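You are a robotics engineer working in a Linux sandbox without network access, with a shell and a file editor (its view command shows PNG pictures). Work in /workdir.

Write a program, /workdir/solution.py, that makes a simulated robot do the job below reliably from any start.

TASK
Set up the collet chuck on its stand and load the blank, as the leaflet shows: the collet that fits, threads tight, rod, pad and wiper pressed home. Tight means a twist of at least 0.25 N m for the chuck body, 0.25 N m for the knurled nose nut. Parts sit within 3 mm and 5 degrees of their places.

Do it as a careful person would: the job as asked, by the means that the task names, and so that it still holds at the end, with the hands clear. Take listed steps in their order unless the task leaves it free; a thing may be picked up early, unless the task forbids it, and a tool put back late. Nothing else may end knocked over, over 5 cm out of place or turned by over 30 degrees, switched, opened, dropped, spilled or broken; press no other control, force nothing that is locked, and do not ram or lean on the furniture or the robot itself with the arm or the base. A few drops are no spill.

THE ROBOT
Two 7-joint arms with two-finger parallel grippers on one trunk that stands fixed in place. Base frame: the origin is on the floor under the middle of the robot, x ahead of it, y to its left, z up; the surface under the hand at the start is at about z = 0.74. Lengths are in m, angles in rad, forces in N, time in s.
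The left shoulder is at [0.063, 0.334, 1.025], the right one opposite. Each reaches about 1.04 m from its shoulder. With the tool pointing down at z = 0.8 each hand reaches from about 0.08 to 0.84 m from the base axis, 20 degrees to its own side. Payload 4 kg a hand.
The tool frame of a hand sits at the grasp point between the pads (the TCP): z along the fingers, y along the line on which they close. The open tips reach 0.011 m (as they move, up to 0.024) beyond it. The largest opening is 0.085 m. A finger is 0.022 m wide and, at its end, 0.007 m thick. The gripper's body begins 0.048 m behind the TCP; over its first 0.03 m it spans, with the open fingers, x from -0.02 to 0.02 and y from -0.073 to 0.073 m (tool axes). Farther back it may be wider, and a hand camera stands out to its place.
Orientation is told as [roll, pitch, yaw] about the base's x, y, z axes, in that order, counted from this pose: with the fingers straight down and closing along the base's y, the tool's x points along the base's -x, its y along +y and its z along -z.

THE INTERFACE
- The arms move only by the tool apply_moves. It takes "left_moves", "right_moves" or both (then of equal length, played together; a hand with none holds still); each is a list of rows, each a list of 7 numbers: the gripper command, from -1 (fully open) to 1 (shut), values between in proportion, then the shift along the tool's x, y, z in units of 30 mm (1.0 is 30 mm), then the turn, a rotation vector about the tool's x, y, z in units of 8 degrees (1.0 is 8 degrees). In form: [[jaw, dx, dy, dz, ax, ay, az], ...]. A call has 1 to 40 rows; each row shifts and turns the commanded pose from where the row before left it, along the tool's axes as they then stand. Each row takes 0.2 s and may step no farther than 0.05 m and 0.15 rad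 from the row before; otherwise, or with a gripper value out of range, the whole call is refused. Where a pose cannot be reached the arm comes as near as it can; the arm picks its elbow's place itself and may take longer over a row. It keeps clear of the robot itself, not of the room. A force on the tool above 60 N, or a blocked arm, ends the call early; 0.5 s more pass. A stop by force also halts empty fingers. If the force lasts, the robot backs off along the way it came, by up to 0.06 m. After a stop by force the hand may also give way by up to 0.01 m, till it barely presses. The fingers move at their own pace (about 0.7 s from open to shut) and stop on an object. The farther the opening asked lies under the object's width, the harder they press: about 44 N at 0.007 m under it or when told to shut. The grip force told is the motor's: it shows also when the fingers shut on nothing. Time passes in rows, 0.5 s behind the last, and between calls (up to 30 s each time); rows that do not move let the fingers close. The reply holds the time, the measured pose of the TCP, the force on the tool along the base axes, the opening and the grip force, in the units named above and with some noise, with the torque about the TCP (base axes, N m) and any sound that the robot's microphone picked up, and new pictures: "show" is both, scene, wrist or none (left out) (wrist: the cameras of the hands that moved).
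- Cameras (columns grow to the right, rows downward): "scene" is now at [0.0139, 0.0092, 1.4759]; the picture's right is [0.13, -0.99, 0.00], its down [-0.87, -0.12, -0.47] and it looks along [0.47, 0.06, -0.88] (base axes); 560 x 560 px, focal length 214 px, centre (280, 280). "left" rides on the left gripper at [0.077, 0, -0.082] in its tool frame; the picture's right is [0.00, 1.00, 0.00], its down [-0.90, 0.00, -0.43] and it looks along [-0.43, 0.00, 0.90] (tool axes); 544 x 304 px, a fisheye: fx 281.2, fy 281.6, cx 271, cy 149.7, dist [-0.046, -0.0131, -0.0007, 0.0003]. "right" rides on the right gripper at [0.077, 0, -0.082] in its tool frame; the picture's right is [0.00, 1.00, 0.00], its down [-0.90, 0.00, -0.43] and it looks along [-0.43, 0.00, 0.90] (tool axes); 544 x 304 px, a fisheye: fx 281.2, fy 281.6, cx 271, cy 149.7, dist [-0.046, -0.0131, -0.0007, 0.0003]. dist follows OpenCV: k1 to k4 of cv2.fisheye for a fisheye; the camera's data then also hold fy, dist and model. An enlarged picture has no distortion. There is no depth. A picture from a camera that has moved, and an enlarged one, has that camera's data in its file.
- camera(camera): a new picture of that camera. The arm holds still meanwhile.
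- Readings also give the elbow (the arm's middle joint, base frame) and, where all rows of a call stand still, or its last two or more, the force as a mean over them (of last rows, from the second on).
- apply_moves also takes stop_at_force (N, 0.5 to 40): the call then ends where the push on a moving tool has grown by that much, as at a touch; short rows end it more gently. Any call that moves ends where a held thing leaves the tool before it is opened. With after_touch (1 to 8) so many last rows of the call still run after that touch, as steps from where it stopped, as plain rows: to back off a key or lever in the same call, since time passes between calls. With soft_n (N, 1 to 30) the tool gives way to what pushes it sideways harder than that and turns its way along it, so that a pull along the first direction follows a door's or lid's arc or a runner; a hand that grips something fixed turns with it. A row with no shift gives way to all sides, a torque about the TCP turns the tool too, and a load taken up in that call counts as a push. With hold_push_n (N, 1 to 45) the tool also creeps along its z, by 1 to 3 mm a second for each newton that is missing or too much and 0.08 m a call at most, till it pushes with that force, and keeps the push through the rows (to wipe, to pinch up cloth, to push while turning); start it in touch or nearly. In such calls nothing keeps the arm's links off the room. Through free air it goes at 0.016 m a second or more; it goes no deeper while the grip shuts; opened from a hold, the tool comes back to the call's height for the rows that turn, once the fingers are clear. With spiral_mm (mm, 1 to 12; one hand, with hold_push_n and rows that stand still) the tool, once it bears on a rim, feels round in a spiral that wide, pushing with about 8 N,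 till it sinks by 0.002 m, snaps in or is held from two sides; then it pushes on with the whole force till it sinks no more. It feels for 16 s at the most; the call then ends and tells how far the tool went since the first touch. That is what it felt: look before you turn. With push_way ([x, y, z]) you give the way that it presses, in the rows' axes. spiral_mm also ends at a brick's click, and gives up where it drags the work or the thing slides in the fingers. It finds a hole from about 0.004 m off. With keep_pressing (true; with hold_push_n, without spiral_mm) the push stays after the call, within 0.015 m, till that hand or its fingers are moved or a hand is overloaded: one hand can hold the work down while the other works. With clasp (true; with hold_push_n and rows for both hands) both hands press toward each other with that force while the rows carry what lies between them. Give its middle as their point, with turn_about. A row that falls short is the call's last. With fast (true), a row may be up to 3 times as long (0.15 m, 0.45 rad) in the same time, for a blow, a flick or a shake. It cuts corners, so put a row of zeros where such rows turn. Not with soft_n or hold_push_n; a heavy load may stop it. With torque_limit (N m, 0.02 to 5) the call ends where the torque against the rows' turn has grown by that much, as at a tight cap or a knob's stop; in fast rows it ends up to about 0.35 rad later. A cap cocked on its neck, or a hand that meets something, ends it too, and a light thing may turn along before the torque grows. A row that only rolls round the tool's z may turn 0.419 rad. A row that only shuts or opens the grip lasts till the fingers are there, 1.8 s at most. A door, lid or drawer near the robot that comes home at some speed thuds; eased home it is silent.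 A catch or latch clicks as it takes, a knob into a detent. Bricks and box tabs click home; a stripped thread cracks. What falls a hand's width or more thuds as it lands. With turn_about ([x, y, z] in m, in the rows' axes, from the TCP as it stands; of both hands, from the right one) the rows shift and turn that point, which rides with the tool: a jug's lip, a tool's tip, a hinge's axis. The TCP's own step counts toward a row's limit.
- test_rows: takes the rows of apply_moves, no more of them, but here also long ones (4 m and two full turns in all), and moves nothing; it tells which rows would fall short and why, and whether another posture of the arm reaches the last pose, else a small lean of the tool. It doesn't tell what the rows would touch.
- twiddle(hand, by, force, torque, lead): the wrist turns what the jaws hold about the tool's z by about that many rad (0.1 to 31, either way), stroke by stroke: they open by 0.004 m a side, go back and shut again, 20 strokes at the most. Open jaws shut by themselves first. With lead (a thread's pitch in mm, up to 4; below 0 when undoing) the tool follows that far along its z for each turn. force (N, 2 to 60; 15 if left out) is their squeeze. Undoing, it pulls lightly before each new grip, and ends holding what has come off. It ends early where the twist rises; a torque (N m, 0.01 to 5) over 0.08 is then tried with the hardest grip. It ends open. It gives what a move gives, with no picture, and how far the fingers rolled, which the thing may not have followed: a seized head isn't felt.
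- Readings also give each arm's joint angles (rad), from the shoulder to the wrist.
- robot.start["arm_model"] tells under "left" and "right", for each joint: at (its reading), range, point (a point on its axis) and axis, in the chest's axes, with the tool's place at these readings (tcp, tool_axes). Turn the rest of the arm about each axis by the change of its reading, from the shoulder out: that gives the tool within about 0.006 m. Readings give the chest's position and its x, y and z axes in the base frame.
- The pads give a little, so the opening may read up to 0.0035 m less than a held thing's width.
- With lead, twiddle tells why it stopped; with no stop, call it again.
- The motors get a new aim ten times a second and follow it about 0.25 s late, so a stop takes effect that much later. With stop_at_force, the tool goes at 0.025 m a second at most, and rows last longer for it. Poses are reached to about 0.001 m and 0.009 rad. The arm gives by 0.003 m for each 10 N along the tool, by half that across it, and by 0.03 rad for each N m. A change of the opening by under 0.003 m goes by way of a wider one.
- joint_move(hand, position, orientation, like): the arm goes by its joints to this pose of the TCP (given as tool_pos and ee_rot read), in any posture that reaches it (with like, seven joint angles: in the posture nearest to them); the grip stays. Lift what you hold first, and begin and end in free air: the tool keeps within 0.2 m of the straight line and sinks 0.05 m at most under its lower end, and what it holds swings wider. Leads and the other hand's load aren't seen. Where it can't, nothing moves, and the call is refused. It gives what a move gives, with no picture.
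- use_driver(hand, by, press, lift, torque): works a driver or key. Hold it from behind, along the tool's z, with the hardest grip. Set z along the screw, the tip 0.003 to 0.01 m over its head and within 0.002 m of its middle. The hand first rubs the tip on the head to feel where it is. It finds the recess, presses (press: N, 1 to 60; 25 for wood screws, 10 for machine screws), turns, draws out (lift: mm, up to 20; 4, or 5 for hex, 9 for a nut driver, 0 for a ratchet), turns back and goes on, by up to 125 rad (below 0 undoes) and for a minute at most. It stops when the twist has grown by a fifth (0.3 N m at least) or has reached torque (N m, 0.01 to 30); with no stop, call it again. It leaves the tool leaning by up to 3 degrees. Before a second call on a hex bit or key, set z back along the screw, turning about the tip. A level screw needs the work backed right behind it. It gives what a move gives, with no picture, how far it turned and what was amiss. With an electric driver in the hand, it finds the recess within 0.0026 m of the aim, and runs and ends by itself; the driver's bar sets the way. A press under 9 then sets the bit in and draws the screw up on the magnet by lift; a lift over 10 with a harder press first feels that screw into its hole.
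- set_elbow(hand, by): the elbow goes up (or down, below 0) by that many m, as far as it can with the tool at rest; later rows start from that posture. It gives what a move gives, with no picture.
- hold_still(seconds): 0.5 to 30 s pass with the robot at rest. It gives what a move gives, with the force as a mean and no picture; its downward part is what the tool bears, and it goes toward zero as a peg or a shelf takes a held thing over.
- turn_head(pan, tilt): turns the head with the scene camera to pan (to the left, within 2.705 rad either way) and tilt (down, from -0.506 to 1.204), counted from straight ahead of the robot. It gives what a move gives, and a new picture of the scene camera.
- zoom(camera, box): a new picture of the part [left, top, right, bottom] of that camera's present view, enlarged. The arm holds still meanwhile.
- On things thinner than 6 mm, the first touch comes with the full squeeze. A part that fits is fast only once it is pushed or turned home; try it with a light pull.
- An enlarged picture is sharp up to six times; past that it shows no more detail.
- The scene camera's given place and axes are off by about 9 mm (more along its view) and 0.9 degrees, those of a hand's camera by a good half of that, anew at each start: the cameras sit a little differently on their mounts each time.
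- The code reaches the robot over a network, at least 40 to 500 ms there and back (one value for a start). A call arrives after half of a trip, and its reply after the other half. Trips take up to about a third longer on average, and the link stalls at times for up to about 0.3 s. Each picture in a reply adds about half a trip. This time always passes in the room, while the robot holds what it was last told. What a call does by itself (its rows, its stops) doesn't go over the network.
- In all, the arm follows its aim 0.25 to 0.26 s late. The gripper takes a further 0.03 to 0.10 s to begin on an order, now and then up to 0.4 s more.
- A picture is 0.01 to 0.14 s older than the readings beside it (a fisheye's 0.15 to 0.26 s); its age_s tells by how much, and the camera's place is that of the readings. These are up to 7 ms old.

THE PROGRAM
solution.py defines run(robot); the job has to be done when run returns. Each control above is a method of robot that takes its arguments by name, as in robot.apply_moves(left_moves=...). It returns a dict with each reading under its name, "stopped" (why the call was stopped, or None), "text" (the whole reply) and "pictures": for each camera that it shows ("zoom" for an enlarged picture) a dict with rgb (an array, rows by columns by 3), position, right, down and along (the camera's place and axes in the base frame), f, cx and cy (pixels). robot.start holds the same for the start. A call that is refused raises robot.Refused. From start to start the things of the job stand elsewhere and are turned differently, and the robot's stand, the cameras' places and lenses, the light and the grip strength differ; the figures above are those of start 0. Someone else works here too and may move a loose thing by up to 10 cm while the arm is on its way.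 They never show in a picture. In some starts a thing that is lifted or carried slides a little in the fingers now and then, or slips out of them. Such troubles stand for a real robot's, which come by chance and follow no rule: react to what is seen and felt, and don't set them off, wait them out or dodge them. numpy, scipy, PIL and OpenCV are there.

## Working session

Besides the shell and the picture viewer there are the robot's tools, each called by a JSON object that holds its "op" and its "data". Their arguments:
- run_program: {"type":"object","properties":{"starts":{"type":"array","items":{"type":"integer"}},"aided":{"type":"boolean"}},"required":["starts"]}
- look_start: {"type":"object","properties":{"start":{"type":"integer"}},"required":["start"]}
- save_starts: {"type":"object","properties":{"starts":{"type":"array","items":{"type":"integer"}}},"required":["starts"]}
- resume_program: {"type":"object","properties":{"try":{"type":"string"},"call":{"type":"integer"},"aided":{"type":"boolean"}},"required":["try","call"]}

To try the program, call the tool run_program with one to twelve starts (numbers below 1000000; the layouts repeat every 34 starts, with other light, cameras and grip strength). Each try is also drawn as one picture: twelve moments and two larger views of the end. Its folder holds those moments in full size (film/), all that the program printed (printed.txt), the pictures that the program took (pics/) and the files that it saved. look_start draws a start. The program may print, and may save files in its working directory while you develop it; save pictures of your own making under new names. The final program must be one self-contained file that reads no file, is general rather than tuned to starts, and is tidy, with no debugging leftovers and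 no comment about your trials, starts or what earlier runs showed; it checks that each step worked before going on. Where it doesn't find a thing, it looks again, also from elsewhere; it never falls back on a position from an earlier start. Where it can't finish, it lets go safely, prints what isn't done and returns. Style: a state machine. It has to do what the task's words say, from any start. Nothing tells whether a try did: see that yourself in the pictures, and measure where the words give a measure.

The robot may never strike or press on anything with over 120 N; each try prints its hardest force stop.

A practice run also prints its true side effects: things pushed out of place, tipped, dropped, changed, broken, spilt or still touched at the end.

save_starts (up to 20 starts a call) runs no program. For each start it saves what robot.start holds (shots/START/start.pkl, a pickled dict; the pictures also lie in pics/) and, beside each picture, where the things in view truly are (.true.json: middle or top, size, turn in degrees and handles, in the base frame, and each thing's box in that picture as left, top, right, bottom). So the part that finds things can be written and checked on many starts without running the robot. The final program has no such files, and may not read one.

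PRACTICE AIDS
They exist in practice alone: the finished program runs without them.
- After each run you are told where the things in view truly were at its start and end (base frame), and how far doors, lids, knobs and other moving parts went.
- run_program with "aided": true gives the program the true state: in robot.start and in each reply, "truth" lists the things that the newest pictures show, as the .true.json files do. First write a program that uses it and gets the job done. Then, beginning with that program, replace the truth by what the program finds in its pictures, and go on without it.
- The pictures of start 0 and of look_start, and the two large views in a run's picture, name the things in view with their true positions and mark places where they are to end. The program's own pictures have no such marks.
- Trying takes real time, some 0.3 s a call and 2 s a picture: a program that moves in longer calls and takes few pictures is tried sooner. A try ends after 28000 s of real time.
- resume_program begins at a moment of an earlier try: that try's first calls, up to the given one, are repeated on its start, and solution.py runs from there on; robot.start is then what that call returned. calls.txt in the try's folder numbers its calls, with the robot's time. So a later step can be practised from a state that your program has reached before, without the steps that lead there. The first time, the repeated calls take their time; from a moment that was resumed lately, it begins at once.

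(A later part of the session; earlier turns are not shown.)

```bash
cd /workdir && cat src/10_head.py src/20_parts.py src/30_view.py
```

```text
"""Sets up a collet chuck on its stand and loads the blank."""
from contextlib import suppress
from dataclasses import dataclass, field
from enum import Enum, auto
from functools import cached_property
from itertools import product

import cv2
import numpy as np
from scipy.ndimage import maximum_filter1d
from scipy.optimize import least_squares
from scipy.spatial import KDTree
from scipy.spatial.transform import Rotation
from scipy.special import expit

MM = 0.001
BENCH = 0.74
UP = np.array([0.0, 0.0, 1.0])
LEVEL = np.eye(3)[:2]
TOOL_DOWN = np.diag([-1.0, 1.0, -1.0])
GOLDEN_ANGLE = np.pi * (3 - np.sqrt(5))


# ---------------------------------------------------------------- geometry

def unit(v):
    return v / (np.linalg.norm(v, axis=-1, keepdims=True) + 1e-12)


def length(v):
    return float(np.linalg.norm(v))


def rot(vector):
    return Rotation.from_rotvec(vector).as_matrix()


def swing(a, b):
    """The shortest rotation vector that takes the direction a to b."""
    axis = np.cross(a, b)
    return unit(axis) * np.arctan2(length(axis), a @ b)


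def at_height(point, z):
    return np.array([point[0], point[1], z])


def apart(a, b):
    """The distance of two points on the level."""
    return length((a - b)[:2])


def lattice(*spans):
    """All sums of shifts along the spans, each given as (direction, radius, step)."""
    shifts = np.zeros((1, 3))
    for direction, radius, step in spans:
        marks = np.arange(-round(radius / step), round(radius / step) + 1) * step
        shifts = (shifts[:, None] + np.outer(marks, direction)).reshape(-1, 3)
    return shifts


def level_grid(radius, step):
    return lattice((LEVEL[0], radius, step), (LEVEL[1], radius, step))


def tool_axes(yaw, lean=0.0):
    """Fingers down, turned by yaw and leaning about the line on which they close."""
    return rot(UP * yaw) @ rot([0.0, lean, 0.0]) @ TOOL_DOWN


def split_axes(axes):
    """Tool axes as a yaw followed by a tilt (a level rotation vector)."""
    tilt = swing(-UP, axes[:, 2])
    level = rot(-tilt) @ axes @ TOOL_DOWN
    return np.arctan2(level[1, 0], level[0, 0]), tilt


def tip_reach(opening):
    """How far the finger tips stand beyond the TCP; the fingers swing on links."""
    link = 57 * MM
    return 24.5 * MM - link + np.sqrt(link ** 2 - (opening / 2 - 5 * MM) ** 2)


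@dataclass
class Pose:
    """Where a round part is: the middle of its foot and the direction of its axis."""
    foot: np.ndarray
    axis: np.ndarray

    @classmethod
    def upright(cls, point, height=0.0):
        return cls(at_height(point, BENCH + height), UP)

    @property
    def frame(self):
        if self.axis[2] > -0.9:
            return rot(swing(UP, self.axis))
        return rot(swing(-UP, self.axis)) @ TOOL_DOWN

    @property
    def tilt(self):
        return float(np.arccos(np.clip(self.axis[2], -1, 1)))

    def along(self, distance):
        return self.foot + distance * self.axis

    def place(self, points):
        return self.foot + points @ self.frame.T

    def shifted(self, shift):
        return Pose(self.foot + shift, self.axis)

    def turned(self, vector, about):
        turn = rot(vector)
        return Pose(about + turn @ (self.foot - about), turn @ self.axis)

    def into(self, position, axes):
        return Pose((self.foot - position) @ axes, self.axis @ axes)

    def out_of(self, position, axes):
        return Pose(position + axes @ self.foot, axes @ self.axis)


@dataclass(order=True)
class Match:
    score: float
    pose: Pose = field(compare=False)


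# ---------------------------------------------------------------- the parts

class Solid:
    """A turned part. Its outline runs from the foot over the outside to the top, as corners
    (radius, height, finish) in mm; the finish is that of the face after the corner, and is
    left out where the face has no colour to go by. It comes to rest with its axis tilted by
    one of the rests, in degrees. A thing that is not quite round takes up bulk times its radius."""

    CELL = 0.1 * MM

    def __init__(self, name, outline, rests=(0, 90, 180), reversible=False, bulk=1.0):
        self.name, self.rests, self.reversible = name, np.radians(rests), reversible
        self.corners = np.array([corner[:2] for corner in outline]) * MM
        self.finishes = [corner[2] if len(corner) > 2 else None for corner in outline]
        self.radius, self.height = self.corners.max(axis=0)
        self.extent = np.hypot(self.radius, self.height / 2)
        self.sides = np.roll(self.corners, -1, axis=0) - self.corners
        self.normals = unit(self.sides[:, ::-1] * [1, -1])
        cells = np.round(self.corners / self.CELL).astype(np.int32) + [0, 1]
        filled = cv2.fillPoly(np.zeros(cells.max(axis=0)[::-1] + 2, np.uint8), [cells], 1)
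        self.section = cv2.distanceTransform(filled, cv2.DIST_L2, 3) * self.CELL
        self.rims = self._sample_rims()
        self.faces = self._sample_faces()
        self.shell = self._sample_shell() * [bulk, bulk, 1]

    @staticmethod
    def _revolve(section, angles):
        radius, height = np.transpose(section)
        return np.stack(np.broadcast_arrays(radius * np.cos(angles), radius * np.sin(angles), height), axis=-1)

    def _sample_rims(self):
        """Points, outward directions and tangents on every outer corner."""
        samples = []
        for i, corner in enumerate(self.corners):
            before, after = self.sides[i - 1], self.sides[i]
            if corner[0] > 0 and before[0] * after[1] > before[1] * after[0]:
                angles = np.linspace(0, 2 * np.pi, 64, endpoint=False) + i
                samples.append([self._revolve(corner, angles),
                                self._revolve(unit(self.normals[i - 1] + self.normals[i]), angles),
                                self._revolve([1.0, 0.0], angles + np.pi / 2)])
        return np.concatenate(samples, axis=1)

    def _sample_faces(self, count=300):
        """For each finish, points and normals spread evenly over its faces."""
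        areas = np.linalg.norm(self.sides, axis=1) * (self.corners + self.sides / 2)[:, 0]
        angles = np.arange(count) * GOLDEN_ANGLE
        faces = {}
        for finish in dict.fromkeys(filter(None, self.finishes)):
            bounds = np.cumsum([0, *(areas * [f == finish for f in self.finishes])])
            marks = (np.arange(count) + 0.5) / count * bounds[-1]
            side = np.searchsorted(bounds, marks) - 1
            section = self.corners[side] + self.sides[side] * ((marks - bounds[side]) / areas[side])[:, None]
            faces[finish] = self._revolve(section, angles), self._revolve(self.normals[side], angles)
        return faces

    def _sample_shell(self):
        """Points all over the outside, for keeping clear of it."""
        rings = [self._revolve(point, np.linspace(0, 2 * np.pi, int(point[0] / MM) + 4, endpoint=False))
                 for corner, side, normal in zip(self.corners, self.sides, self.normals) if normal.max() > 0.1
                 for point in np.linspace(corner, corner + side, int(length(side) / (10 * MM)) + 1, endpoint=False)]
        return np.concatenate(rings)

    def middle(self, pose):
        return pose.along(self.height / 2)

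    def rest_height(self, tilt):
        """How high its middle is over the bench when it rests with this tilt."""
        return max((self.corners - [0, self.height / 2]) @ [np.sin(tilt), -np.cos(tilt)])

    def resting(self, place, tilt):
        """Its poses at rest on this place with this tilt, turned every way."""
        count = int(np.pi * np.sin(tilt) * self.extent / (2 * MM)) + 1
        ways = np.linspace(0, 2 * np.pi, count, endpoint=False)
        axes = self._revolve([np.sin(tilt), np.cos(tilt)], ways[ways < np.pi] if self.reversible else ways)
        return [Pose(at_height(place, BENCH + self.rest_height(tilt)) - axis * self.height / 2, axis) for axis in axes]

    def tumbled(self, middle):
        """Its poses around this middle, with the axis pointing every way."""
        count = int(4 * np.pi * (self.extent / (5 * MM)) ** 2) + 60
        rises = np.linspace(1, -1, count)
        axes = self._revolve(np.transpose([np.sqrt(1 - rises ** 2), rises]), np.arange(count) * GOLDEN_ANGLE)
        return [Pose(middle - axis * self.height / 2, axis) for axis in axes if axis[2] >= 0 or not self.reversible]

    def reversed(self, pose):
        return Pose(pose.along(self.height), -pose.axis)

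    def ways_round(self, pose):
        """The pose, and the reversed one where that is not the same."""
        return [pose] if self.reversible else [pose, self.reversed(pose)]

    def righted(self, pose):
        """The measured pose, with the upper end as the top where both are alike, and plumb where it nearly is."""
        if self.reversible and pose.axis[2] < 0:
            pose = self.reversed(pose)
        turn = swing(pose.axis, UP * np.copysign(1, pose.axis[2]))
        return pose.turned(turn, self.middle(pose)) if length(turn) < 0.05 else pose

    def contours(self, eye):
        """Like the rims, for the straight outlines seen from eye (in the part's frame)."""
        samples = [np.zeros((3, 0, 3))]
        for corner, side, normal in zip(self.corners, self.sides, self.normals):
            if normal[0] > 0.95 and side[1] > 4 * MM and length(eye[:2]) > 1.5 * corner[0]:
                section = corner + np.linspace(0.15, 0.85, int(side[1] / (1.5 * MM)))[:, None] * side
                offset = corner[0] - (eye[2] - corner[1]) * normal[1] / normal[0]
                for way in (-1, 1):
                    angle = np.arctan2(eye[1], eye[0]) + way * np.arccos(np.clip(offset / length(eye[:2]), -1, 1))
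                    angles = np.full(len(section), angle)
                    samples.append([self._revolve(s, angles) for s in (section, normal, unit(side))])
        return np.concatenate(samples, axis=1)

    def hides(self, pose, points, eye):
        """Which of the points this solid hides from the eye."""
        frame = pose.frame
        steps = np.linspace(0, 1, 70) ** 2 * 2.4 * self.extent
        rays = ((points - pose.foot) @ frame)[:, None] + (unit(eye - points) @ frame)[:, None] * steps[:, None]
        return self.depths(rays).any(axis=1)

    def depths(self, points):
        """How deep inside of it the points are, which are given in its own frame."""
        column = np.minimum(np.rint(np.hypot(points[..., 0], points[..., 1]) / self.CELL), self.section.shape[1] - 1)
        row = np.clip(np.rint(points[..., 2] / self.CELL) + 1, 0, self.section.shape[0] - 1)
        return self.section[row.astype(int), column.astype(int)]

    def has_room(self, pose, things):
        """Whether it can be at this pose without sinking into the bench or the things."""
        points = pose.place(self.shell)
        depths = [other.depths((points - place.foot) @ place.frame).max() for other, place in things]
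        return max([BENCH - points[:, 2].min(), *depths]) < 3 * MM


def collet(band, bore):
    return Solid(f"{band} band collet", [
        (bore, 0, "steel"), (15.5, 0, "steel"), (20.2, 25), (21.5, 26, band), (21.5, 35.2, "steel"),
        (20.7, 36, "steel"), (16, 36), (16, 40, "steel"), (15, 41, "steel"), (bore + 1, 41),
        (bore, 40)], rests=(0, 76.5, 180))


STAND = Solid("stand", [
    (0, 0), (62, 0), (62, 12.5, "slate"), (60.5, 14, "slate"), (32, 14), (32, 38.5), (30.5, 40, "steel"), (18, 40),
    (18, 59.5), (17, 60.5), (17, 62.5), (15.5, 64, "steel"), (7, 64), (6.2, 63.2), (6.2, 47), (0, 47)])
ROD = Solid("stop rod", [
    (0, 0, "steel"), (4.8, 0), (6, 1.2, "steel"), (6, 16, "steel"), (11, 16, "steel"), (11, 20.5),
    (10.5, 21, "steel"), (6, 21, "steel"), (6, 42.8, "steel"), (4.8, 44, "steel"), (0, 44)], rests=(0, 102.6))
PAD = Solid("brass stop pad", [
    (0, 10), (6.2, 10), (6.2, 0.8), (7, 0, "brass"), (10, 0), (10.5, 0.5, "brass"), (10.5, 9.5), (10, 10),
    (10.5, 10, "brass"), (10.5, 13), (9.5, 14, "brass"), (0, 14)])
SPACER = Solid("blue spacer ring", [
    (18.5, 1), (19.5, 0, "blue"), (27.4, 0), (28, 0.6), (28, 9.4), (27.4, 10, "blue"), (19.5, 10),
    (18.5, 9)], rests=(0, 90), reversible=True)
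BODY = Solid("chuck body", [
    (18, 0, "black"), (27, 0, "black"), (27, 51), (24, 52), (24, 59), (23.3, 60), (22.2, 62),
    (20.2, 62, "black"), (17, 38), (17, 20), (18, 20, "black")])
RED_COLLET = collet("red", 12.8)  # the one whose bore takes the blank
GREEN_COLLET = collet("green", 10.3)
BLANK = Solid("sleeve blank", [
    (7, 1), (8, 0, "steel"), (11.5, 0), (12.5, 1, "steel"), (12.5, 69), (11.5, 70, "steel"), (8, 70),
    (7, 69)], rests=(0, 90), reversible=True)
THRUST_RING = Solid("bronze thrust ring", [
    (16.3, 0.8), (17.1, 0, "brass"), (20.7, 0), (21.5, 0.8, "brass"), (21.5, 8.2), (20.7, 9, "brass"),
    (17.1, 9), (16.3, 8.2, "dim brass")], rests=(0, 90), reversible=True)
NUT = Solid("knurled nose nut", [
    (25.3, 0, "black"), (29, 0, "black"), (29, 29), (28.6, 30, "black"), (28.6, 34.2), (27.8, 35, "black"),
    (17.9, 35), (17.1, 34.2), (17.1, 30.8), (17.9, 30, "black"), (24.5, 30, "black")])
WIPER = Solid("orange wiper ring", [
    (13.2, 0.8), (14, 0, "orange"), (16.8, 0), (16.8, 5, "orange"), (21, 5, "orange"), (21, 13.2),
    (20.2, 14, "orange"), (14, 14), (13.2, 13.2, "dim orange")])
HOLDER = Solid("stop rod holder", [
    (0, 0), (26, 0), (26, 18, "slate"), (7, 18), (6.2, 17), (6.2, 2), (0, 2)], bulk=1.36)

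LOOSE = (BODY, NUT, SPACER, RED_COLLET, GREEN_COLLET, WIPER, THRUST_RING, BLANK, PAD, HOLDER, ROD)


# ---------------------------------------------------------------- pictures

# Mean and spread of log brightness, log red/green and log blue/green, counted from the bench's.
FINISHES = {
    "bench": ((-0.05, 0.0, 0.0), (0.20, 0.05, 0.05)),
    "black": ((-0.95, 0.04, 0.08), (0.35, 0.09, 0.11)),
    "slate": ((-0.27, 0.11, 0.16), (0.25, 0.06, 0.07)),
    "steel": ((0.35, 0.15, 0.18), (0.45, 0.07, 0.08)),
    "blue": ((-0.10, -0.35, 0.60), (0.30, 0.17, 0.15)),
    "brass": ((0.05, 0.41, -0.40), (0.40, 0.09, 0.13)),
    "dim brass": ((-0.60, 0.22, -0.36), (0.35, 0.13, 0.18)),
    "orange": ((0.22, 0.60, -0.60), (0.35, 0.10, 0.17)),
    "dim orange": ((-0.50, 0.60, -0.53), (0.35, 0.15, 0.22)),
    "red": ((-0.40, 0.78, 0.03), (0.35, 0.24, 0.14)),
    "green": ((-0.40, -0.46, -0.20), (0.30, 0.15, 0.13)),
}
SHADED = {"steel": None, "brass": "dim brass", "orange": "dim orange"}  # where they mirror the bench
SEEN = 0.45  # the score from which a match counts
FAINTLY_SEEN = 0.35  # enough where another look backs it up
PLAINLY_SEEN = 0.7
LENIENT = 0.7  # the least credit for colour where a part is expected: seen from near, steel mirrors the hand

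# A part's freedoms in a fit: shifts and turns, each as long as is likely.
SLIDING = np.diag([3, 3, 0.5]) * MM, np.array([0.1 * UP])
TUMBLING = 5 * MM * np.eye(3), 0.2 * np.eye(3)


def gradients(image):
    return [cv2.Scharr(image, -1, *order) / 32 for order in ((1, 0), (0, 1))]


class View:
    """An enlarged picture and its camera. mount_error is a shift and a turn in the camera's axes;
< truncated lines 335-353 >
...e bodies, each given by points around it."""
        covered = np.zeros(self.size[::-1], np.uint8)
        for points in bodies:
            points = points[(points - self.eye) @ self.axes[:, 2] > 5 * MM]
            if len(points):
                cv2.fillConvexPoly(covered, cv2.convexHull(np.int32(self.project(points))), 1)
        return cv2.dilate(covered, np.ones((9, 9))) > 0

    def disregard(self, bodies):
        self.grain[self.silhouette(bodies)] = 0

    def _log(self):
        return cv2.GaussianBlur(np.log(np.float32(self.rgb) + 20), (0, 0), 1.0)

    def _edge_field(self):
        """The edge direction at each pixel as a doubled angle, of length 1 where the edge is clear."""
        dx, dy = gradients(self._log())
        xx, yy, xy = (dx * dx).sum(2), (dy * dy).sum(2), (dx * dy).sum(2)
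        noise = max(0.015 ** 2, 5 * float(np.percentile(xx + yy, 35)))
        return np.complex64((xx - yy + 2j * xy) / (xx + yy + noise))

    @cached_property
    def slopes(self):
        return gradients(cv2.GaussianBlur(np.float32(self.rgb), (0, 0), 1.0))

    @cached_property
    def tint(self):
        """Each pixel's brightness and colour, counted from those of the bench around it."""
        red, green, blue = cv2.split(self._log())
        tint = np.dstack([(red + green + blue) / 3, red - green, blue - green])
        small = tint[::8, ::8]
        bench = (small[..., 1] < -0.05) & (small[..., 2] < -0.03) & (small[..., 1] + small[..., 2] < -0.22)
        if bench.sum() < 20:
            return tint - np.float32([np.median(small[..., 0]), -0.22, -0.22])
        usual = np.median(small[bench], axis=0)
        weight = np.float32((np.abs(small - usual) < [0.5, 0.1, 0.1]).all(axis=2))
        around = ((cv2.GaussianBlur(small * weight[..., None], (0, 0), 7) + 0.02 * usual)
                  / (cv2.GaussianBlur(weight, (0, 0), 7)[..., None] + 0.02))
        return tint - cv2.resize(around, tint.shape[1::-1])

    @cached_property
    def likeness(self):
        """For each finish, how much each pixel looks like it rather than like anything else."""
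        tint = np.moveaxis(self.tint, 2, 0).copy()
        misfits = {finish: sum(((plane - mean) / spread) ** 2 for plane, mean, spread in zip(tint, *colour))
                   for finish, colour in FINISHES.items()}
        rival = np.minimum(np.min(list(misfits.values()), axis=0) + 4, np.minimum(misfits["bench"], 12))
        return {finish: np.float16(expit((rival - misfit) / 2)) for finish, misfit in misfits.items()}

    @cached_property
    def bare(self):
        """The pixels that may be bench, lit or in shadow."""
        return (self.tint[..., 0] < 0.4) & (np.abs(self.tint[..., 1:]) < 0.17).all(axis=2)

    def project(self, points):
        seen = (points - self.eye) @ self.axes
        return seen[..., :2] / seen[..., 2:] * self.focal + self.centre

    def shows(self, pixels, margin=2):
        return ((pixels >= margin) & (pixels < self.size - margin)).all(axis=-1)

    def sample(self, image, points, shifts=lattice()):
        """The image's values at the points under each of the shifts; 0 outside of it."""
        seen = np.float32((points - self.eye) @ self.axes).T[:, None] + np.float32(shifts @ self.axes).T[:, :, None]
        column, row = (np.rint(seen[i] / seen[2] * self.focal + self.centre[i]).astype(np.int32) for i in (0, 1))
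        inside = (column >= 0) & (column < self.size[0]) & (row >= 0) & (row < self.size[1])
        return image.ravel()[(row * self.size[0] + column) * inside] * inside

    def pixel_size(self, point):
        return length(point - self.eye) / self.focal

    def in_sight(self, points, outward, things):
        lifted = points + 0.25 * MM * outward
        screened = self.sample(self.screened, points)[0]
        return ~np.any([screened] + [solid.hides(pose, lifted, self.eye) for solid, pose in things], axis=0)

    def faces(self, solid, pose, others=()):
        """Each finish in sight, with its points and their shares of its area in the picture."""
        faces = []
        for finish, (points, normals) in solid.faces.items():
            points, normals = pose.place(points), normals @ pose.frame.T
            facing = (normals * unit(self.eye - points)).sum(axis=1)
            seen = (facing > 0.25) & self.in_sight(points, normals, [(solid, pose), *others])
            mirrored = 2 * facing * normals[:, 2] - unit(self.eye - points)[:, 2]
            looks = {finish: mirrored > 0.3, SHADED[finish]: mirrored < -0.1} if finish in SHADED else {finish: True}
            for look, where in looks.items():
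                if look and (seen & where).sum() > 5:
                    faces.append((look, points[seen & where], facing[seen & where] / facing[seen & where].sum()))
        return faces

    def edges(self, solid, pose, others=()):
        """The edge points in sight and the edges' normals in the picture."""
        frame = pose.frame
        points, outward, tangents = np.concatenate(
            [solid.rims, solid.contours((self.eye - pose.foot) @ frame)], axis=1) @ frame.T
        points = points + pose.foot
        seen = np.abs((tangents * unit(self.eye - points)).sum(axis=1)) < 0.9
        seen[seen] = self.in_sight(points[seen], outward[seen], [(solid, pose), *others])
        along = self.project(points[seen] + 0.1 * MM * tangents[seen]) - self.project(points[seen])
        return points[seen], unit(along[:, ::-1] * [1, -1])

    def scores(self, solid, pose, shifts, others=(), least_colour=LENIENT):
        """Up to 1: how well edges and colours agree with the part at the more promising of the shifts."""
        points, normals = self.edges(solid, pose, others)
        directions = np.complex64((normals[:, 0] - 1j * normals[:, 1]) ** 2)
        few = slice(None, None, len(points) // 32 + 1)
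        rough = np.concatenate([(self.sample(self.grain, points[few], batch) @ directions[few]).real
                                for batch in np.array_split(shifts, len(shifts) // 2000 + 1)])
        promising = np.argsort(-rough)[:100 + len(shifts) // 50]
        edge = (self.sample(self.grain, points, shifts[promising]) @ directions).real / max(len(points), 30)
        colours = [self.sample(self.likeness[finish], points, shifts[promising]) @ shares
                   for finish, points, shares in self.faces(solid, pose, others)]
        colour = np.prod(colours, axis=0) ** (1 / len(colours)) if colours else LENIENT
        scores = np.zeros(len(shifts))
        scores[promising] = edge * np.sqrt(np.maximum(colour, least_colour))
        return scores

    def best_match(self, solid, poses, shifts, others=(), least_colour=LENIENT):
        """The best of the poses under the best of the shifts."""
        scores = [self.scores(solid, pose, shifts, others, least_colour) for pose in poses]
        which, where = np.unravel_index(np.argmax(scores), np.shape(scores))
        return Match(float(scores[which][where]), poses[which].shifted(shifts[where]))

    def search(self, solid, tilt=0.0, least_colour=0.0):
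        """The best few matches of the part resting on the bench with this tilt, anywhere in the picture."""
        ray = self.axes @ [*((self.size / 2 - self.centre) / self.focal), 1]
        middle = self.eye + ray * (BENCH - self.eye[2]) / ray[2]
        pixel = self.pixel_size(middle)
        shifts = level_grid(0.62 * self.size.max() * pixel, 2.5 * pixel)
        poses = solid.resting(middle, tilt)
        scores = np.max([self.scores(solid, pose, shifts, (), least_colour) for pose in poses], axis=0)
        scores = scores.reshape(int(np.sqrt(len(shifts))), -1)
        peaks = np.flatnonzero((scores == cv2.dilate(scores, np.ones((9, 9)))) & (scores > 0.15))
        peaks = [peak for peak in peaks[np.argsort(-scores.ravel()[peaks])[:20]]
                 if self.on_bench(solid, poses[0].shifted(shifts[peak]))]
        return [self.best_match(solid, solid.resting(middle + shifts[peak], tilt), level_grid(5 * pixel, pixel), (),
                                least_colour) for peak in peaks[:4]]

    def hunt(self, solid, low, high, radius, others):
        """The best few matches of the part, turned any way, with its middle near the plumb line from low to high."""
        middle, span = (low + high) / 2, np.hypot(radius, length(high - low) / 2)
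        step = 2 * self.pixel_size(middle)
        shifts = lattice((self.axes[:, 0], span, step), (self.axes[:, 1], span, step),
                         (unit(middle - self.eye), span, 12 * MM))
        shifts = shifts[(np.hypot(*shifts.T[:2]) < radius) & (np.abs(shifts[:, 2]) < length(high - low) / 2)]
        best = []
        for match in sorted((self.best_match(solid, [pose], shifts, (), 0.3) for pose in solid.tumbled(middle)),
                            reverse=True):
            new = all(length(match.pose.foot - other.pose.foot) > 20 * MM or match.pose.axis @ other.pose.axis < 0.9
                      for other in best)
            if new and len(best) < 6 and solid.has_room(match.pose.shifted(6 * MM * unit(self.eye - middle)), others):
                best.append(match)
        return best

    def settle(self, solid, pose, others=()):
        """The best match close to the pose, which may be off along the line of sight as well."""
        step = self.pixel_size(pose.foot)
        shifts = lattice((self.axes[:, 0], 3 * MM, 1.5 * step), (self.axes[:, 1], 3 * MM, 1.5 * step),
                         (unit(solid.middle(pose) - self.eye), 20 * MM, 2 * MM))
        return self.best_match(solid, [pose], shifts, others)

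    def on_bench(self, solid, pose):
        """Whether there is bench around the part, as there is not around one printed on the leaflet."""
        angles = np.linspace(0, 2 * np.pi, 36, endpoint=False)
        ring = (at_height(solid.middle(pose), BENCH)
                + (solid.radius + 12 * MM) * np.transpose([np.cos(angles), np.sin(angles)]) @ LEVEL)
        ring = ring[self.in_sight(ring, UP, [(solid, pose)])]
        return self.sample(self.bare, ring).sum() > 0.55 * len(ring)

    def nearest_edges(self, points, normals, reach):
        """Where the picture has an edge near each point along its normal, and how clear it is."""
        offsets = np.arange(-reach - 1, reach + 1.1, 0.5)
        pixels = self.project(points)
        lines = np.float32(pixels[:, None] + normals[:, None] * offsets[:, None])
        dx, dy = (cv2.remap(slope, lines, None, cv2.INTER_CUBIC) for slope in self.slopes)
        across = np.linalg.norm(dx * normals[:, :1, None] + dy * normals[:, 1:, None], axis=2)
        whole = np.sqrt((dx ** 2 + dy ** 2).sum(axis=2))
        before, middle, after = across[:, :-2], across[:, 1:-1], across[:, 2:]
        clarity = (middle > before) * (middle >= after) * (middle > 0.9 * whole[:, 1:-1]) * middle / (middle + 6)
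        pick = np.arange(len(points)), (clarity * np.exp(-(offsets[1:-1] / reach) ** 2)).argmax(axis=1)
        offset = offsets[1:-1][pick[1]] + 0.25 * (after - before)[pick] / np.maximum(
            (2 * middle - before - after)[pick], 1e-3) * (clarity[pick] > 0)
        return pixels + normals * offset[:, None], clarity[pick] * self.shows(pixels, reach + 2)

    def edge_misfit(self, solid, pose, reach, others=()):
        """A function that tells how far, in pixels, a pose is from the edges found near this one."""
        points, normals = self.edges(solid, pose, others)
        if not len(points):
            return lambda trial: np.zeros(0)
        targets, clarity = self.nearest_edges(points, normals, reach)
        own = (points - pose.foot) @ pose.frame
        return lambda trial: ((self.project(trial.place(own)) - targets) * normals).sum(axis=1) * clarity

    def fit(self, solid, pose, shifts, turns=np.zeros((0, 3)), others=(), more_views=()):
        """Fits the part to the edges, with these freedoms."""
        def posed(values):
            turned = pose.turned(values[len(shifts):] @ turns, solid.middle(pose))
            return turned.shifted(values[:len(shifts)] @ shifts)

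        views, values = (self, *more_views), np.zeros(len(shifts) + len(turns))
        for reach in (5, 3, 2):
            misfits = [view.edge_misfit(solid, posed(values), reach, others) for view in views]
            values = solve(lambda trial: np.concatenate([misfit(posed(trial)) for misfit in misfits]), values)
        scores = [view.scores(solid, posed(values), lattice(), others) for view in views]
        return Match(float(np.mean(scores) + np.min(scores)) / 2, posed(values))


def solve(misfit, values):
    """Robust least squares on misfits in pixels, for values that are expected within about 1 of 0."""
    def residuals(trial):
        pixels = misfit(trial)
        return np.concatenate([pixels / np.sqrt(1 + np.abs(pixels) / 0.5), 1.5 * trial])

    return least_squares(residuals, values).x


def identify(solid, wide_views, close_views, low, high, others, radius=30 * MM):
    """The match of the part near the plumb line from low to high that best agrees with views from two sides:
    at rest on the bench, or else, if that is clearly better, propped up in any way."""
    def best_of(poses, freedoms):
        matches = [close_views[0].fit(solid, way, *freedoms, others, close_views[1:])
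                   for pose in poses for way in solid.ways_round(pose)]
        return max((match for match in matches if solid.has_room(match.pose, others)), default=Match(0.0, None))

    resting = best_of([view.best_match(solid, solid.resting(low, tilt), level_grid(radius, 0.7 * MM), (), 0.1).pose
                       for view in wide_views for tilt in solid.rests], SLIDING)
    if resting.score > PLAINLY_SEEN:
        return resting
    matches = []
    for first, second in (wide_views, wide_views[::-1]):
        for match in first.hunt(solid, low, high, radius, others):
            pose = first.fit(solid, match.pose, *TUMBLING, others).pose
            depths = lattice((unit(solid.middle(pose) - first.eye), 25 * MM, MM))
            pose = second.best_match(solid, [pose], depths, others).pose
            matches.append(first.fit(solid, pose, *TUMBLING, others, [second]))
    propped = best_of([match.pose for match in sorted(matches)[-6:]], TUMBLING)
    return propped if propped.score > resting.score + 0.05 else resting


def calibrate(views, poses):
    """A hand camera's mount error and the stand's place, from the stand's poses in several views."""
    misfits = [view.edge_misfit(STAND, pose, 2) for view, pose in zip(views, poses)]
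    likely = np.array([10 * MM] * 3 + [0.02] * 3 + [30 * MM] * 2)
    middle = np.mean([pose.foot[:2] for pose in poses], axis=0)

    def misfit(values):
        for view in views:
            view.correct((values * likely)[:6])
        return np.concatenate([each(Pose.upright(middle + (values * likely)[6:])) for each in misfits])

    values = solve(misfit, np.zeros(8)) * likely
    return values[:6], Pose.upright(middle + values[6:])
```

```bash
cd /workdir && sed -n 28,58p src/30_view.py; cat src/40_bench.py src/50_arm.py
```

```text
def gradients(image):
    return [cv2.Scharr(image, -1, *order) / 32 for order in ((1, 0), (0, 1))]


class View:
    """An enlarged picture and its camera. mount_error is a shift and a turn in the camera's axes;
    each of the screens holds the corners of a piece of the gripper that blocks the sight."""

    def __init__(self, picture, mount_error=np.zeros(6), screens=()):
        self.given_eye = np.array(picture["position"], float)
        self.given_axes = Rotation.from_matrix(
            np.transpose([picture["right"], picture["down"], picture["along"]])).as_matrix()
        self.focal, self.centre = picture["f"], np.array([picture["cx"], picture["cy"]])
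        self.size = np.array(picture["rgb"].shape[1::-1])
        self.correct(mount_error)
        self.rgb = picture["rgb"]
        self.screened = self.silhouette(screens)
        self.grain = self._edge_field() * ~self.screened

    def correct(self, mount_error):
        self.eye = self.given_eye + self.given_axes @ mount_error[:3]
        self.axes = self.given_axes @ rot(mount_error[3:])

    def silhouette(self, bodies):
        """The pixels on and next to the bodies, each given by points around it."""
        covered = np.zeros(self.size[::-1], np.uint8)
        for points in bodies:
            points = points[(points - self.eye) @ self.axes[:, 2] > 5 * MM]
            if len(points):
                cv2.fillConvexPoly(covered, cv2.convexHull(np.int32(self.project(points))), 1)
        return cv2.dilate(covered, np.ones((9, 9))) > 0
# ---------------------------------------------------------------- the bench

class Bench:
    """What is known of the bench: the stand with the parts seated on it, the loose things,
    and the wall that the leaflet and the cartons make at the back."""

    LEAFLET_HEIGHT, LEAFLET_SLOPE, CARTON_HEIGHT = 0.27, 0.7, 0.12
    COLUMN_RADIUS = 33 * MM
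    NEAR_EDGE = 0.2

    def __init__(self):
        self.stand = None
        self.seats = {STAND: 0.0}
        self.loose = {}
        self.lost = None  # a part that may be anywhere, even on top of the stack
        self.wall = np.zeros((0, 3))

    @property
    def top(self):
        """The height of the stack over the bench."""
        return max(seat + solid.height for solid, seat in self.seats.items())

    def stack(self, stand):
        return [(solid, Pose.upright(stand.foot, seat)) for solid, seat in self.seats.items()]

    def around(self, place, stand, without=None):
        """The things that may touch or hide what is at this place."""
        return [(solid, pose) for solid, pose in (*self.stack(stand), *self.loose.items())
                if solid is not without and apart(pose.foot, place) < 0.12]

    def accessible(self, place):
        """Whether the place is on the bench and in front of the wall."""
        return self.NEAR_EDGE < place[0] < self.wall[np.abs(self.wall[:, 1] - place[1]) < 0.01, 0].min(initial=1.0)

    def shift(self, shift):
        self.stand = self.stand.shifted(shift)
        self.loose = {solid: pose.shifted(shift) for solid, pose in self.loose.items()}
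        self.wall = self.wall + shift

    def obstacles(self, without=None):
        things = [*self.stack(self.stand), *self.loose.items()]
        if self.lost:
            things.append((self.lost, Pose.upright(self.stand.foot, self.top)))
        return np.concatenate([self.wall] + [pose.place(solid.shell) for solid, pose in things if solid is not without])

    def over_stand(self):
        """Points at the height of the stack all over the stand: a load is raised beside it, not above its base."""
        return STAND.shell * [1, 1, 0] + self.stand.along(self.top)

    def observe(self, views):
        """Notes and returns the loose things that stand upright in the views."""
        matches = [(match, solid) for view in views for solid in LOOSE if solid not in (*self.seats, self.lost)
                   for match in view.search(solid) if match.score > SEEN]
        found = {STAND: self.stand}
        for match, solid in sorted(matches, key=lambda entry: -entry[0].score):
            jump = length(match.pose.foot - self.loose.get(solid, match.pose).foot)
            if solid not in found and jump < 0.15 and all(
                    apart(match.pose.foot, pose.foot) > 0.9 * (solid.radius + other.radius)
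                    for other, pose in found.items()):
                found[solid] = self.loose[solid] = match.pose
        return found

    def sightings(self, views, count):
        """The likeliest places of the lost part in the views, leaving aside what the known things explain."""
        self.observe(views)
        bodies = [pose.place(solid.shell) for solid, pose in (*self.stack(self.stand), *self.loose.items())]
        bodies[0] = self.stand.place(STAND.shell[np.hypot(*STAND.shell.T[:2]) < self.COLUMN_RADIUS])
        matches = []
        for view in views:
            view.disregard(bodies)
            matches += [match for tilt in self.lost.rests for match in view.search(self.lost, tilt, 0.2)]
        places = []
        for match in sorted(matches, reverse=True):
            place = self.lost.middle(match.pose)
            new = all(apart(place, other) > 25 * MM for other in places)
            if new and match.score > SEEN / 2 and self.accessible(place):
                places.append(place)
        return places[:count]

    def detours(self, line, width):
        """The line of points bent in many ways; first those that pass the things on the bench by this width."""
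        things = KDTree(self.obstacles()[:, :2])
        aside = np.cross(UP, line[-1] - line[0])
        phase = np.linspace(0, np.pi, len(line))[:, None]

        def cost(way):
            crowding = expit((width - things.query(way[1:, :2], distance_upper_bound=3 * width)[0]) / (8 * MM))
            return np.linalg.norm(np.diff(way[:, :2], axis=0), axis=1) @ (1 + 6 * crowding)

        return sorted((line + aside * (bow * np.sin(phase) + wave * np.sin(2 * phase))
                       for bow, wave in product(np.linspace(-0.4, 0.4, 17), np.linspace(-0.2, 0.2, 9))), key=cost)

    def find_wall(self, views):
        """Behind the stand, finds where the bare bench ends."""
        xs, ys = self.stand.foot[0] + np.arange(0.1, 0.45, 0.005), np.arange(-0.7, 0.7, 0.01)
        cells = np.array([(x, y, BENCH) for y in ys for x in xs])
        covered, paper = (np.any([view.sample(mask(view), cells) for view in views], axis=0).reshape(len(ys), -1)
                          for mask in (lambda view: ~view.bare,
                                       lambda view: (view.tint[..., 0] > 0.4) & (view.tint[..., 2] > 0)))
        covered = cv2.morphologyEx(cv2.medianBlur(np.uint8(covered), 5), cv2.MORPH_OPEN, np.ones((9, 3)))
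        paper = cv2.blur(paper.mean(axis=1), (1, 5)).ravel() > 0.25
        self.wall = np.reshape([
            (xs[row.argmax()] + leaflet * self.LEAFLET_SLOPE * height, y, BENCH + height)
            for y, row, leaflet in zip(ys, covered, paper) if row.any()
            for height in np.arange(0, self.LEAFLET_HEIGHT if leaflet else self.CARTON_HEIGHT, 0.015)], (-1, 3))


# ---------------------------------------------------------------- the robot

class Trouble(Exception):
    """A step did not go as it should."""


class Link:
    """The robot, with its latest readings and the latest sound that it heard."""

    def __init__(self, robot):
        self.robot = robot
        self.readings = robot.start
        self.sound = ""

    def call(self, control, **arguments):
        try:
            reply = getattr(self.robot, control)(**arguments)
        except self.robot.Refused as refusal:
            raise Trouble(f"{control} was refused: {refusal}") from refusal
        if "left_tool_pos" in reply:
            self.readings = reply
        self.sound = next((line for line in reply["text"].splitlines() if line.startswith("heard")), self.sound)
        return reply

    def zoom(self, camera, middle, half, mount_error, screens=()):
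        """An enlarged square of the camera's picture, moved inside its frame."""
        frame = np.array(self.robot.start["pictures"][camera]["rgb"].shape[1::-1])
        half = int(min(half, frame.min() / 2))
        middle = np.clip(np.rint(middle), half, frame - half)
        box = [int(v) for v in (*(middle - half), *(middle + half))]
        return View(self.call("zoom", camera=camera, box=box)["pictures"]["zoom"], mount_error, screens)


class Arm:
    """One arm with its gripper and its hand camera."""

    MAX_OPENING = 85 * MM
    FINGER_HALF_WIDTH = 11 * MM
    UPPER_ARM, FOREARM, WRIST_TO_TCP = 0.421, 0.314, 0.3095
    WRIST_RANGE = (0.29, 0.722)
    TRUNK_ROOM = 0.16  # how far ahead of the shoulders the wrist stays
    BEND_RANGE = (0.3, 1.85)
    SPIN_RANGE = (0.6, 5.7)
    ROW_SHIFT, ROW_TURN = 30 * MM, np.radians(8)
    CAMERA_PLACE = np.array([0.077, 0.0, -0.082])
    CAMERA_AXES = np.transpose([[0, 1, 0], [-0.903, 0, -0.43], [-0.43, 0, 0.903]])

    def __init__(self, link, side):
        self.link, self.side = link, side
        self.sign = 1 if side == "left" else -1
        start = link.robot.start
        self.shoulder = (np.array(start["chest position"])
                         + np.array(start["arm_model"][side]["point"][1]) @ np.array(start["chest axes"]))
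        self.lens = start["pictures"][side]
        self.rest = np.array([0.33, self.sign * 0.58, 1.04])
        self.opening = self.MAX_OPENING
        self.mount_error = np.zeros(6)
        self.stand = None  # the stand's pose as this arm measures it

    # Readings

    def read(self, name):
        return self.link.readings[f"{self.side}_{name}"]

    @property
    def position(self):
        return np.array(self.read("tool_pos"))

    @property
    def axes(self):
        return Rotation.from_euler("xyz", self.read("ee_rot")).as_matrix() @ TOOL_DOWN

    @property
    def push(self):
        """The force with which the tool bears down."""
        return self.read("contact_force")[2]

    @property
    def spin(self):
        """The wrist's roll, clockwise from above; it has its stops near 0 and 2 pi."""
        by_joint = np.pi + self.sign * self.read("joint angles")[6]
        spin = self.spin_at(self.position, self.axes)
        return spin + 2 * np.pi * round((by_joint - spin) / (2 * np.pi))

    @property
    def contorted(self):
        """Whether the arm has left its usual posture, with the elbow up and the wrist bent downward."""
        _, shoulder, upper_arm_roll, _, forearm_roll, wrist, _ = self.read("joint angles")
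        return min(shoulder, wrist) < 0 or max(abs(upper_arm_roll), abs(forearm_roll)) > np.pi / 2

    # Reach and room

    def bearing(self, point):
        return np.arctan2(point[1] - self.shoulder[1], point[0] - self.shoulder[0])

    def upright_at(self, point, spin):
        return tool_axes(self.bearing(point) - np.clip(spin, 0.8, 5.5))

    def spin_at(self, position, axes):
        return (self.bearing(position) - split_axes(axes)[0]) % (2 * np.pi)

    def stretch(self, position, axes):
        return length(position - self.WRIST_TO_TCP * axes[:, 2] - self.shoulder)

    def reaches(self, position, axes):
        """Whether the arm gets there with its elbow up, its wrist clear of the trunk, bent, and not at a stop."""
        wrist = position - self.WRIST_TO_TCP * axes[:, 2] - self.shoulder
        stretch, way = length(wrist), unit(wrist)
        if wrist[0] < self.TRUNK_ROOM or not self.WRIST_RANGE[0] < stretch < self.WRIST_RANGE[1]:
            return False
        droop = np.arccos((self.FOREARM ** 2 + stretch ** 2 - self.UPPER_ARM ** 2) / (2 * self.FOREARM * stretch))
        forearm = way * np.cos(droop) - unit(UP - way * way[2]) * np.sin(droop)
        return self.BEND_RANGE[0] < length(swing(forearm, axes[:, 2])) < self.BEND_RANGE[1]

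    def within_reach(self, position, axes):
        """The position, drawn towards the shoulder on the level as far as need be."""
        inward = unit(at_height(self.shoulder - position, 0))
        return position + inward * 1.2 * max(0, self.stretch(position, axes) - self.WRIST_RANGE[1])

    def view_pose(self, point, distance, spin, lean=0.0):
        """A tool pose that points at the point from this far, leaning outward as nearly so as the reach allows."""
        sideways = np.cross(unit(at_height(point - self.shoulder, 0)), UP)
        for more in sorted(np.arange(-20, 30) * 0.03, key=abs):
            axes = rot(sideways * (lean + more)) @ self.upright_at(point, spin)
            position = point - distance * axes[:, 2]
            if self.WRIST_RANGE[0] < self.stretch(position, axes) < self.WRIST_RANGE[1]:
                return position, axes
        raise Trouble(f"the {self.side} hand cannot get near enough to look")

    @staticmethod
    def hull(opening):
        """The fingers, links, wrist and camera as boxes (x, y and z ranges), mirrored along the tool's y."""
        pad, tip = opening / 2 / MM, tip_reach(opening) / MM
        return np.array([
            [(-11, 11), (pad, pad + 8), (tip - 38, tip)],
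            [(-14, 14), (pad, pad + 17), (tip - 45, tip - 17)],
            [(-20, 20), (pad, pad + 33), (-48, tip - 36)],
            [(-20, 20), (30, 73), (-48, -35)],
            [(-38, 38), (0, 73), (-130, -52)],
            [(20, 102), (0, 20), (-130, -76)],
            [(20, 80), (0, 55), (-190, -130)],
            [(-50, 50), (0, 50), (-400, -130)]]) * MM

    # Pictures

    def picture(self, point, radius):
        """An enlarged view of this much around the point."""
        seen = ((point - self.position) @ self.axes - self.CAMERA_PLACE) @ self.CAMERA_AXES
        angle = np.arctan2(length(seen[:2]), seen[2])
        offset = self.lens["f"] * angle * (1 + self.lens["dist"][0] * angle ** 2) * unit(seen[:2])
        fingers = [self.position + np.array(list(product(*box))) * [1, side, 1] @ self.axes.T
                   for box in self.hull(self.read("width"))[:4] for side in (-1, 1)]
        return self.link.zoom(self.side, offset + [self.lens["cx"], self.lens["cy"]],
                              self.lens["f"] * radius / length(seen), self.mount_error, fingers)

    # Moves

    def row(self, shift=(0, 0, 0), turn=(0, 0, 0)):
        jaw = np.clip(1 - 2 * self.opening / self.MAX_OPENING, -1, 1)
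        return [float(v) for v in (jaw, *np.divide(shift, self.ROW_SHIFT), *np.divide(turn, self.ROW_TURN))]

    def line(self, position, axes, step):
        """Tool poses on the straight line to this one; the wrist rolls the way round that is free of its stops."""
        start, (yaw, tilt), (end_yaw, end_tilt) = self.position, split_axes(self.axes), split_axes(axes)
        turn = self.bearing(position) - self.spin_at(position, axes) - self.bearing(start) + self.spin
        if np.cos(end_yaw - yaw) > 0.998:
            turn = np.sin(end_yaw - yaw)
        count = int(max(length(position - start) / step, (abs(turn) + length(end_tilt - tilt)) / 0.145)) + 1
        return [(start + share * (position - start),
                 rot(tilt + share * (end_tilt - tilt)) @ tool_axes(yaw + share * turn))
                for share in np.linspace(0, 1, count + 1)]

    def rows_along(self, poses, step):
        rows = []
        for (start, axes), (end, end_axes) in zip(poses, poses[1:]):
            count = int(length(end - start) / step) + 1
            turn = Rotation.from_matrix(axes.T @ end_axes).as_rotvec() / count
            rows += [self.row((end - start) @ axes @ rot(i * turn) / count, turn) for i in range(count)]
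        return rows

    def play(self, rows, **options):
        """Plays the rows; returns why they were stopped, or None."""
        for first in range(0, len(rows), 40):
            reply = self.link.call("apply_moves", **{f"{self.side}_moves": rows[first:first + 40]}, **options)
            if reply["stopped"]:
                return reply["stopped"]
        return None

    def follow(self, poses, step):
        """Goes through the poses in free air and comes to rest; where it falls short, it goes back the way it came."""
        stopped = self.play(self.rows_along(poses, step) + [self.row()])
        if stopped:
            raise Trouble(stopped)
        if length(self.position - poses[-1][0]) > 15 * MM:
            last = np.argmin([length(place - self.position) + 0.1 * length(axes - self.axes) for place, axes in poses])
            self.play(self.rows_along([(self.position, self.axes), *poses[last::-1]], step) + [self.row()])
            raise Trouble(f"the {self.side} hand fell short")

    def move(self, position, axes=None, step=15 * MM):
        self.follow(self.line(position, self.axes if axes is None else axes, step), step)

    def steer(self, position, axes):
        """Moves, and corrects what friction in the joints leaves undone."""
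        for _ in range(7):
            self.move(position, axes, step=10 * MM)
            if length((self.position - position) * [1, 1, 0.6]) < 0.5 * MM:
                break

    def rise(self, distance):
        """Goes up by the distance, righting the hand if it cannot rise as it leans."""
        above = self.position + distance * UP
        try:
            self.move(self.within_reach(above, self.axes))
        except Trouble:
            self.move(*self.view_pose(above, 0, self.spin))

    def lower(self, distance, force, aside=0.0):
        """Goes down by the distance or till the push has grown by the force; tells whether it touched."""
        count = int(distance / (4 * MM)) + 1
        return bool(self.play([self.row((aside - distance * UP) @ self.axes / count)] * count, stop_at_force=force))

    def grip(self, opening):
        self.opening = opening
        self.play([self.row()])

    def twist(self, angle, torque, pitch):
        """Turns what is between the fingers along its thread; tells whether the twist rose to the torque."""
        reply = self.link.call("twiddle", hand=self.side, by=angle, force=30, torque=torque,
                               lead=float(np.copysign(pitch / MM, angle)))
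        return "torque asked" in (reply["stopped"] or "")

    def park(self):
        """Goes by the joints to the side of the bench, with the elbow up."""
        roll = np.copysign(2.17, self.read("joint angles")[6])
        yaw = self.bearing(self.rest) - np.pi - self.sign * roll
        self.link.call("joint_move", hand=self.side, position=self.rest.tolist(),
                       orientation=[0.0, 0.0, float(np.arctan2(np.sin(yaw), np.cos(yaw)))],
                       like=[-0.75, 0.175, 0.0, 1.755, 0.0, 1.21, float(roll)])


def headroom(boxes, position, axes):
    """How high over the bench the lowest corner of the boxes is."""
    ranges = boxes * np.where(np.arange(3) == 1, -np.abs(axes[2]), axes[2])[:, None]
    return position[2] - BENCH + ranges.min(axis=2).sum(axis=1).min()


def clearance(boxes, position, axes, points):
    """How near the points come to the boxes of a tool at this pose; negative inside them."""
    local = (points - position) @ axes
    local[:, 1] = np.abs(local[:, 1])
    local = local[(np.abs(local[:, :2]) < 0.14).all(axis=1) & (local[:, 2] < boxes[:, 2].max() + 0.04)]
    outside = np.maximum(boxes[..., 0] - local[:, None], local[:, None] - boxes[..., 1])
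    distances = np.linalg.norm(np.maximum(outside, 0), axis=2) + np.minimum(outside.max(axis=2), 0)
    return float(distances.min(initial=0.04))


def least_height(boxes, place, axes, points, margin):
    """The lowest TCP over this place from which the boxes stay clear of the bench and of the points by the margin."""
    position = at_height(place, BENCH)
    rise = margin - headroom(boxes, position, axes)
    local = (points[np.hypot(*(points - position).T[:2]) < 0.17 + 0.4 * length(axes[:2, 2])] - position) @ axes
    upward = np.where(np.abs(axes[2]) < 1e-6, 1e-6, axes[2])
    for box, side in product(boxes, (-1, 1)):
        faces = (box + [-margin, margin]).T * [1, side, 1]
        crossings = (local - faces[:, None]) / upward
        enters, leaves = crossings.min(axis=0).max(axis=1), crossings.max(axis=0).min(axis=1)
        rise = leaves[leaves > enters].max(initial=rise)
    return BENCH + rise
```

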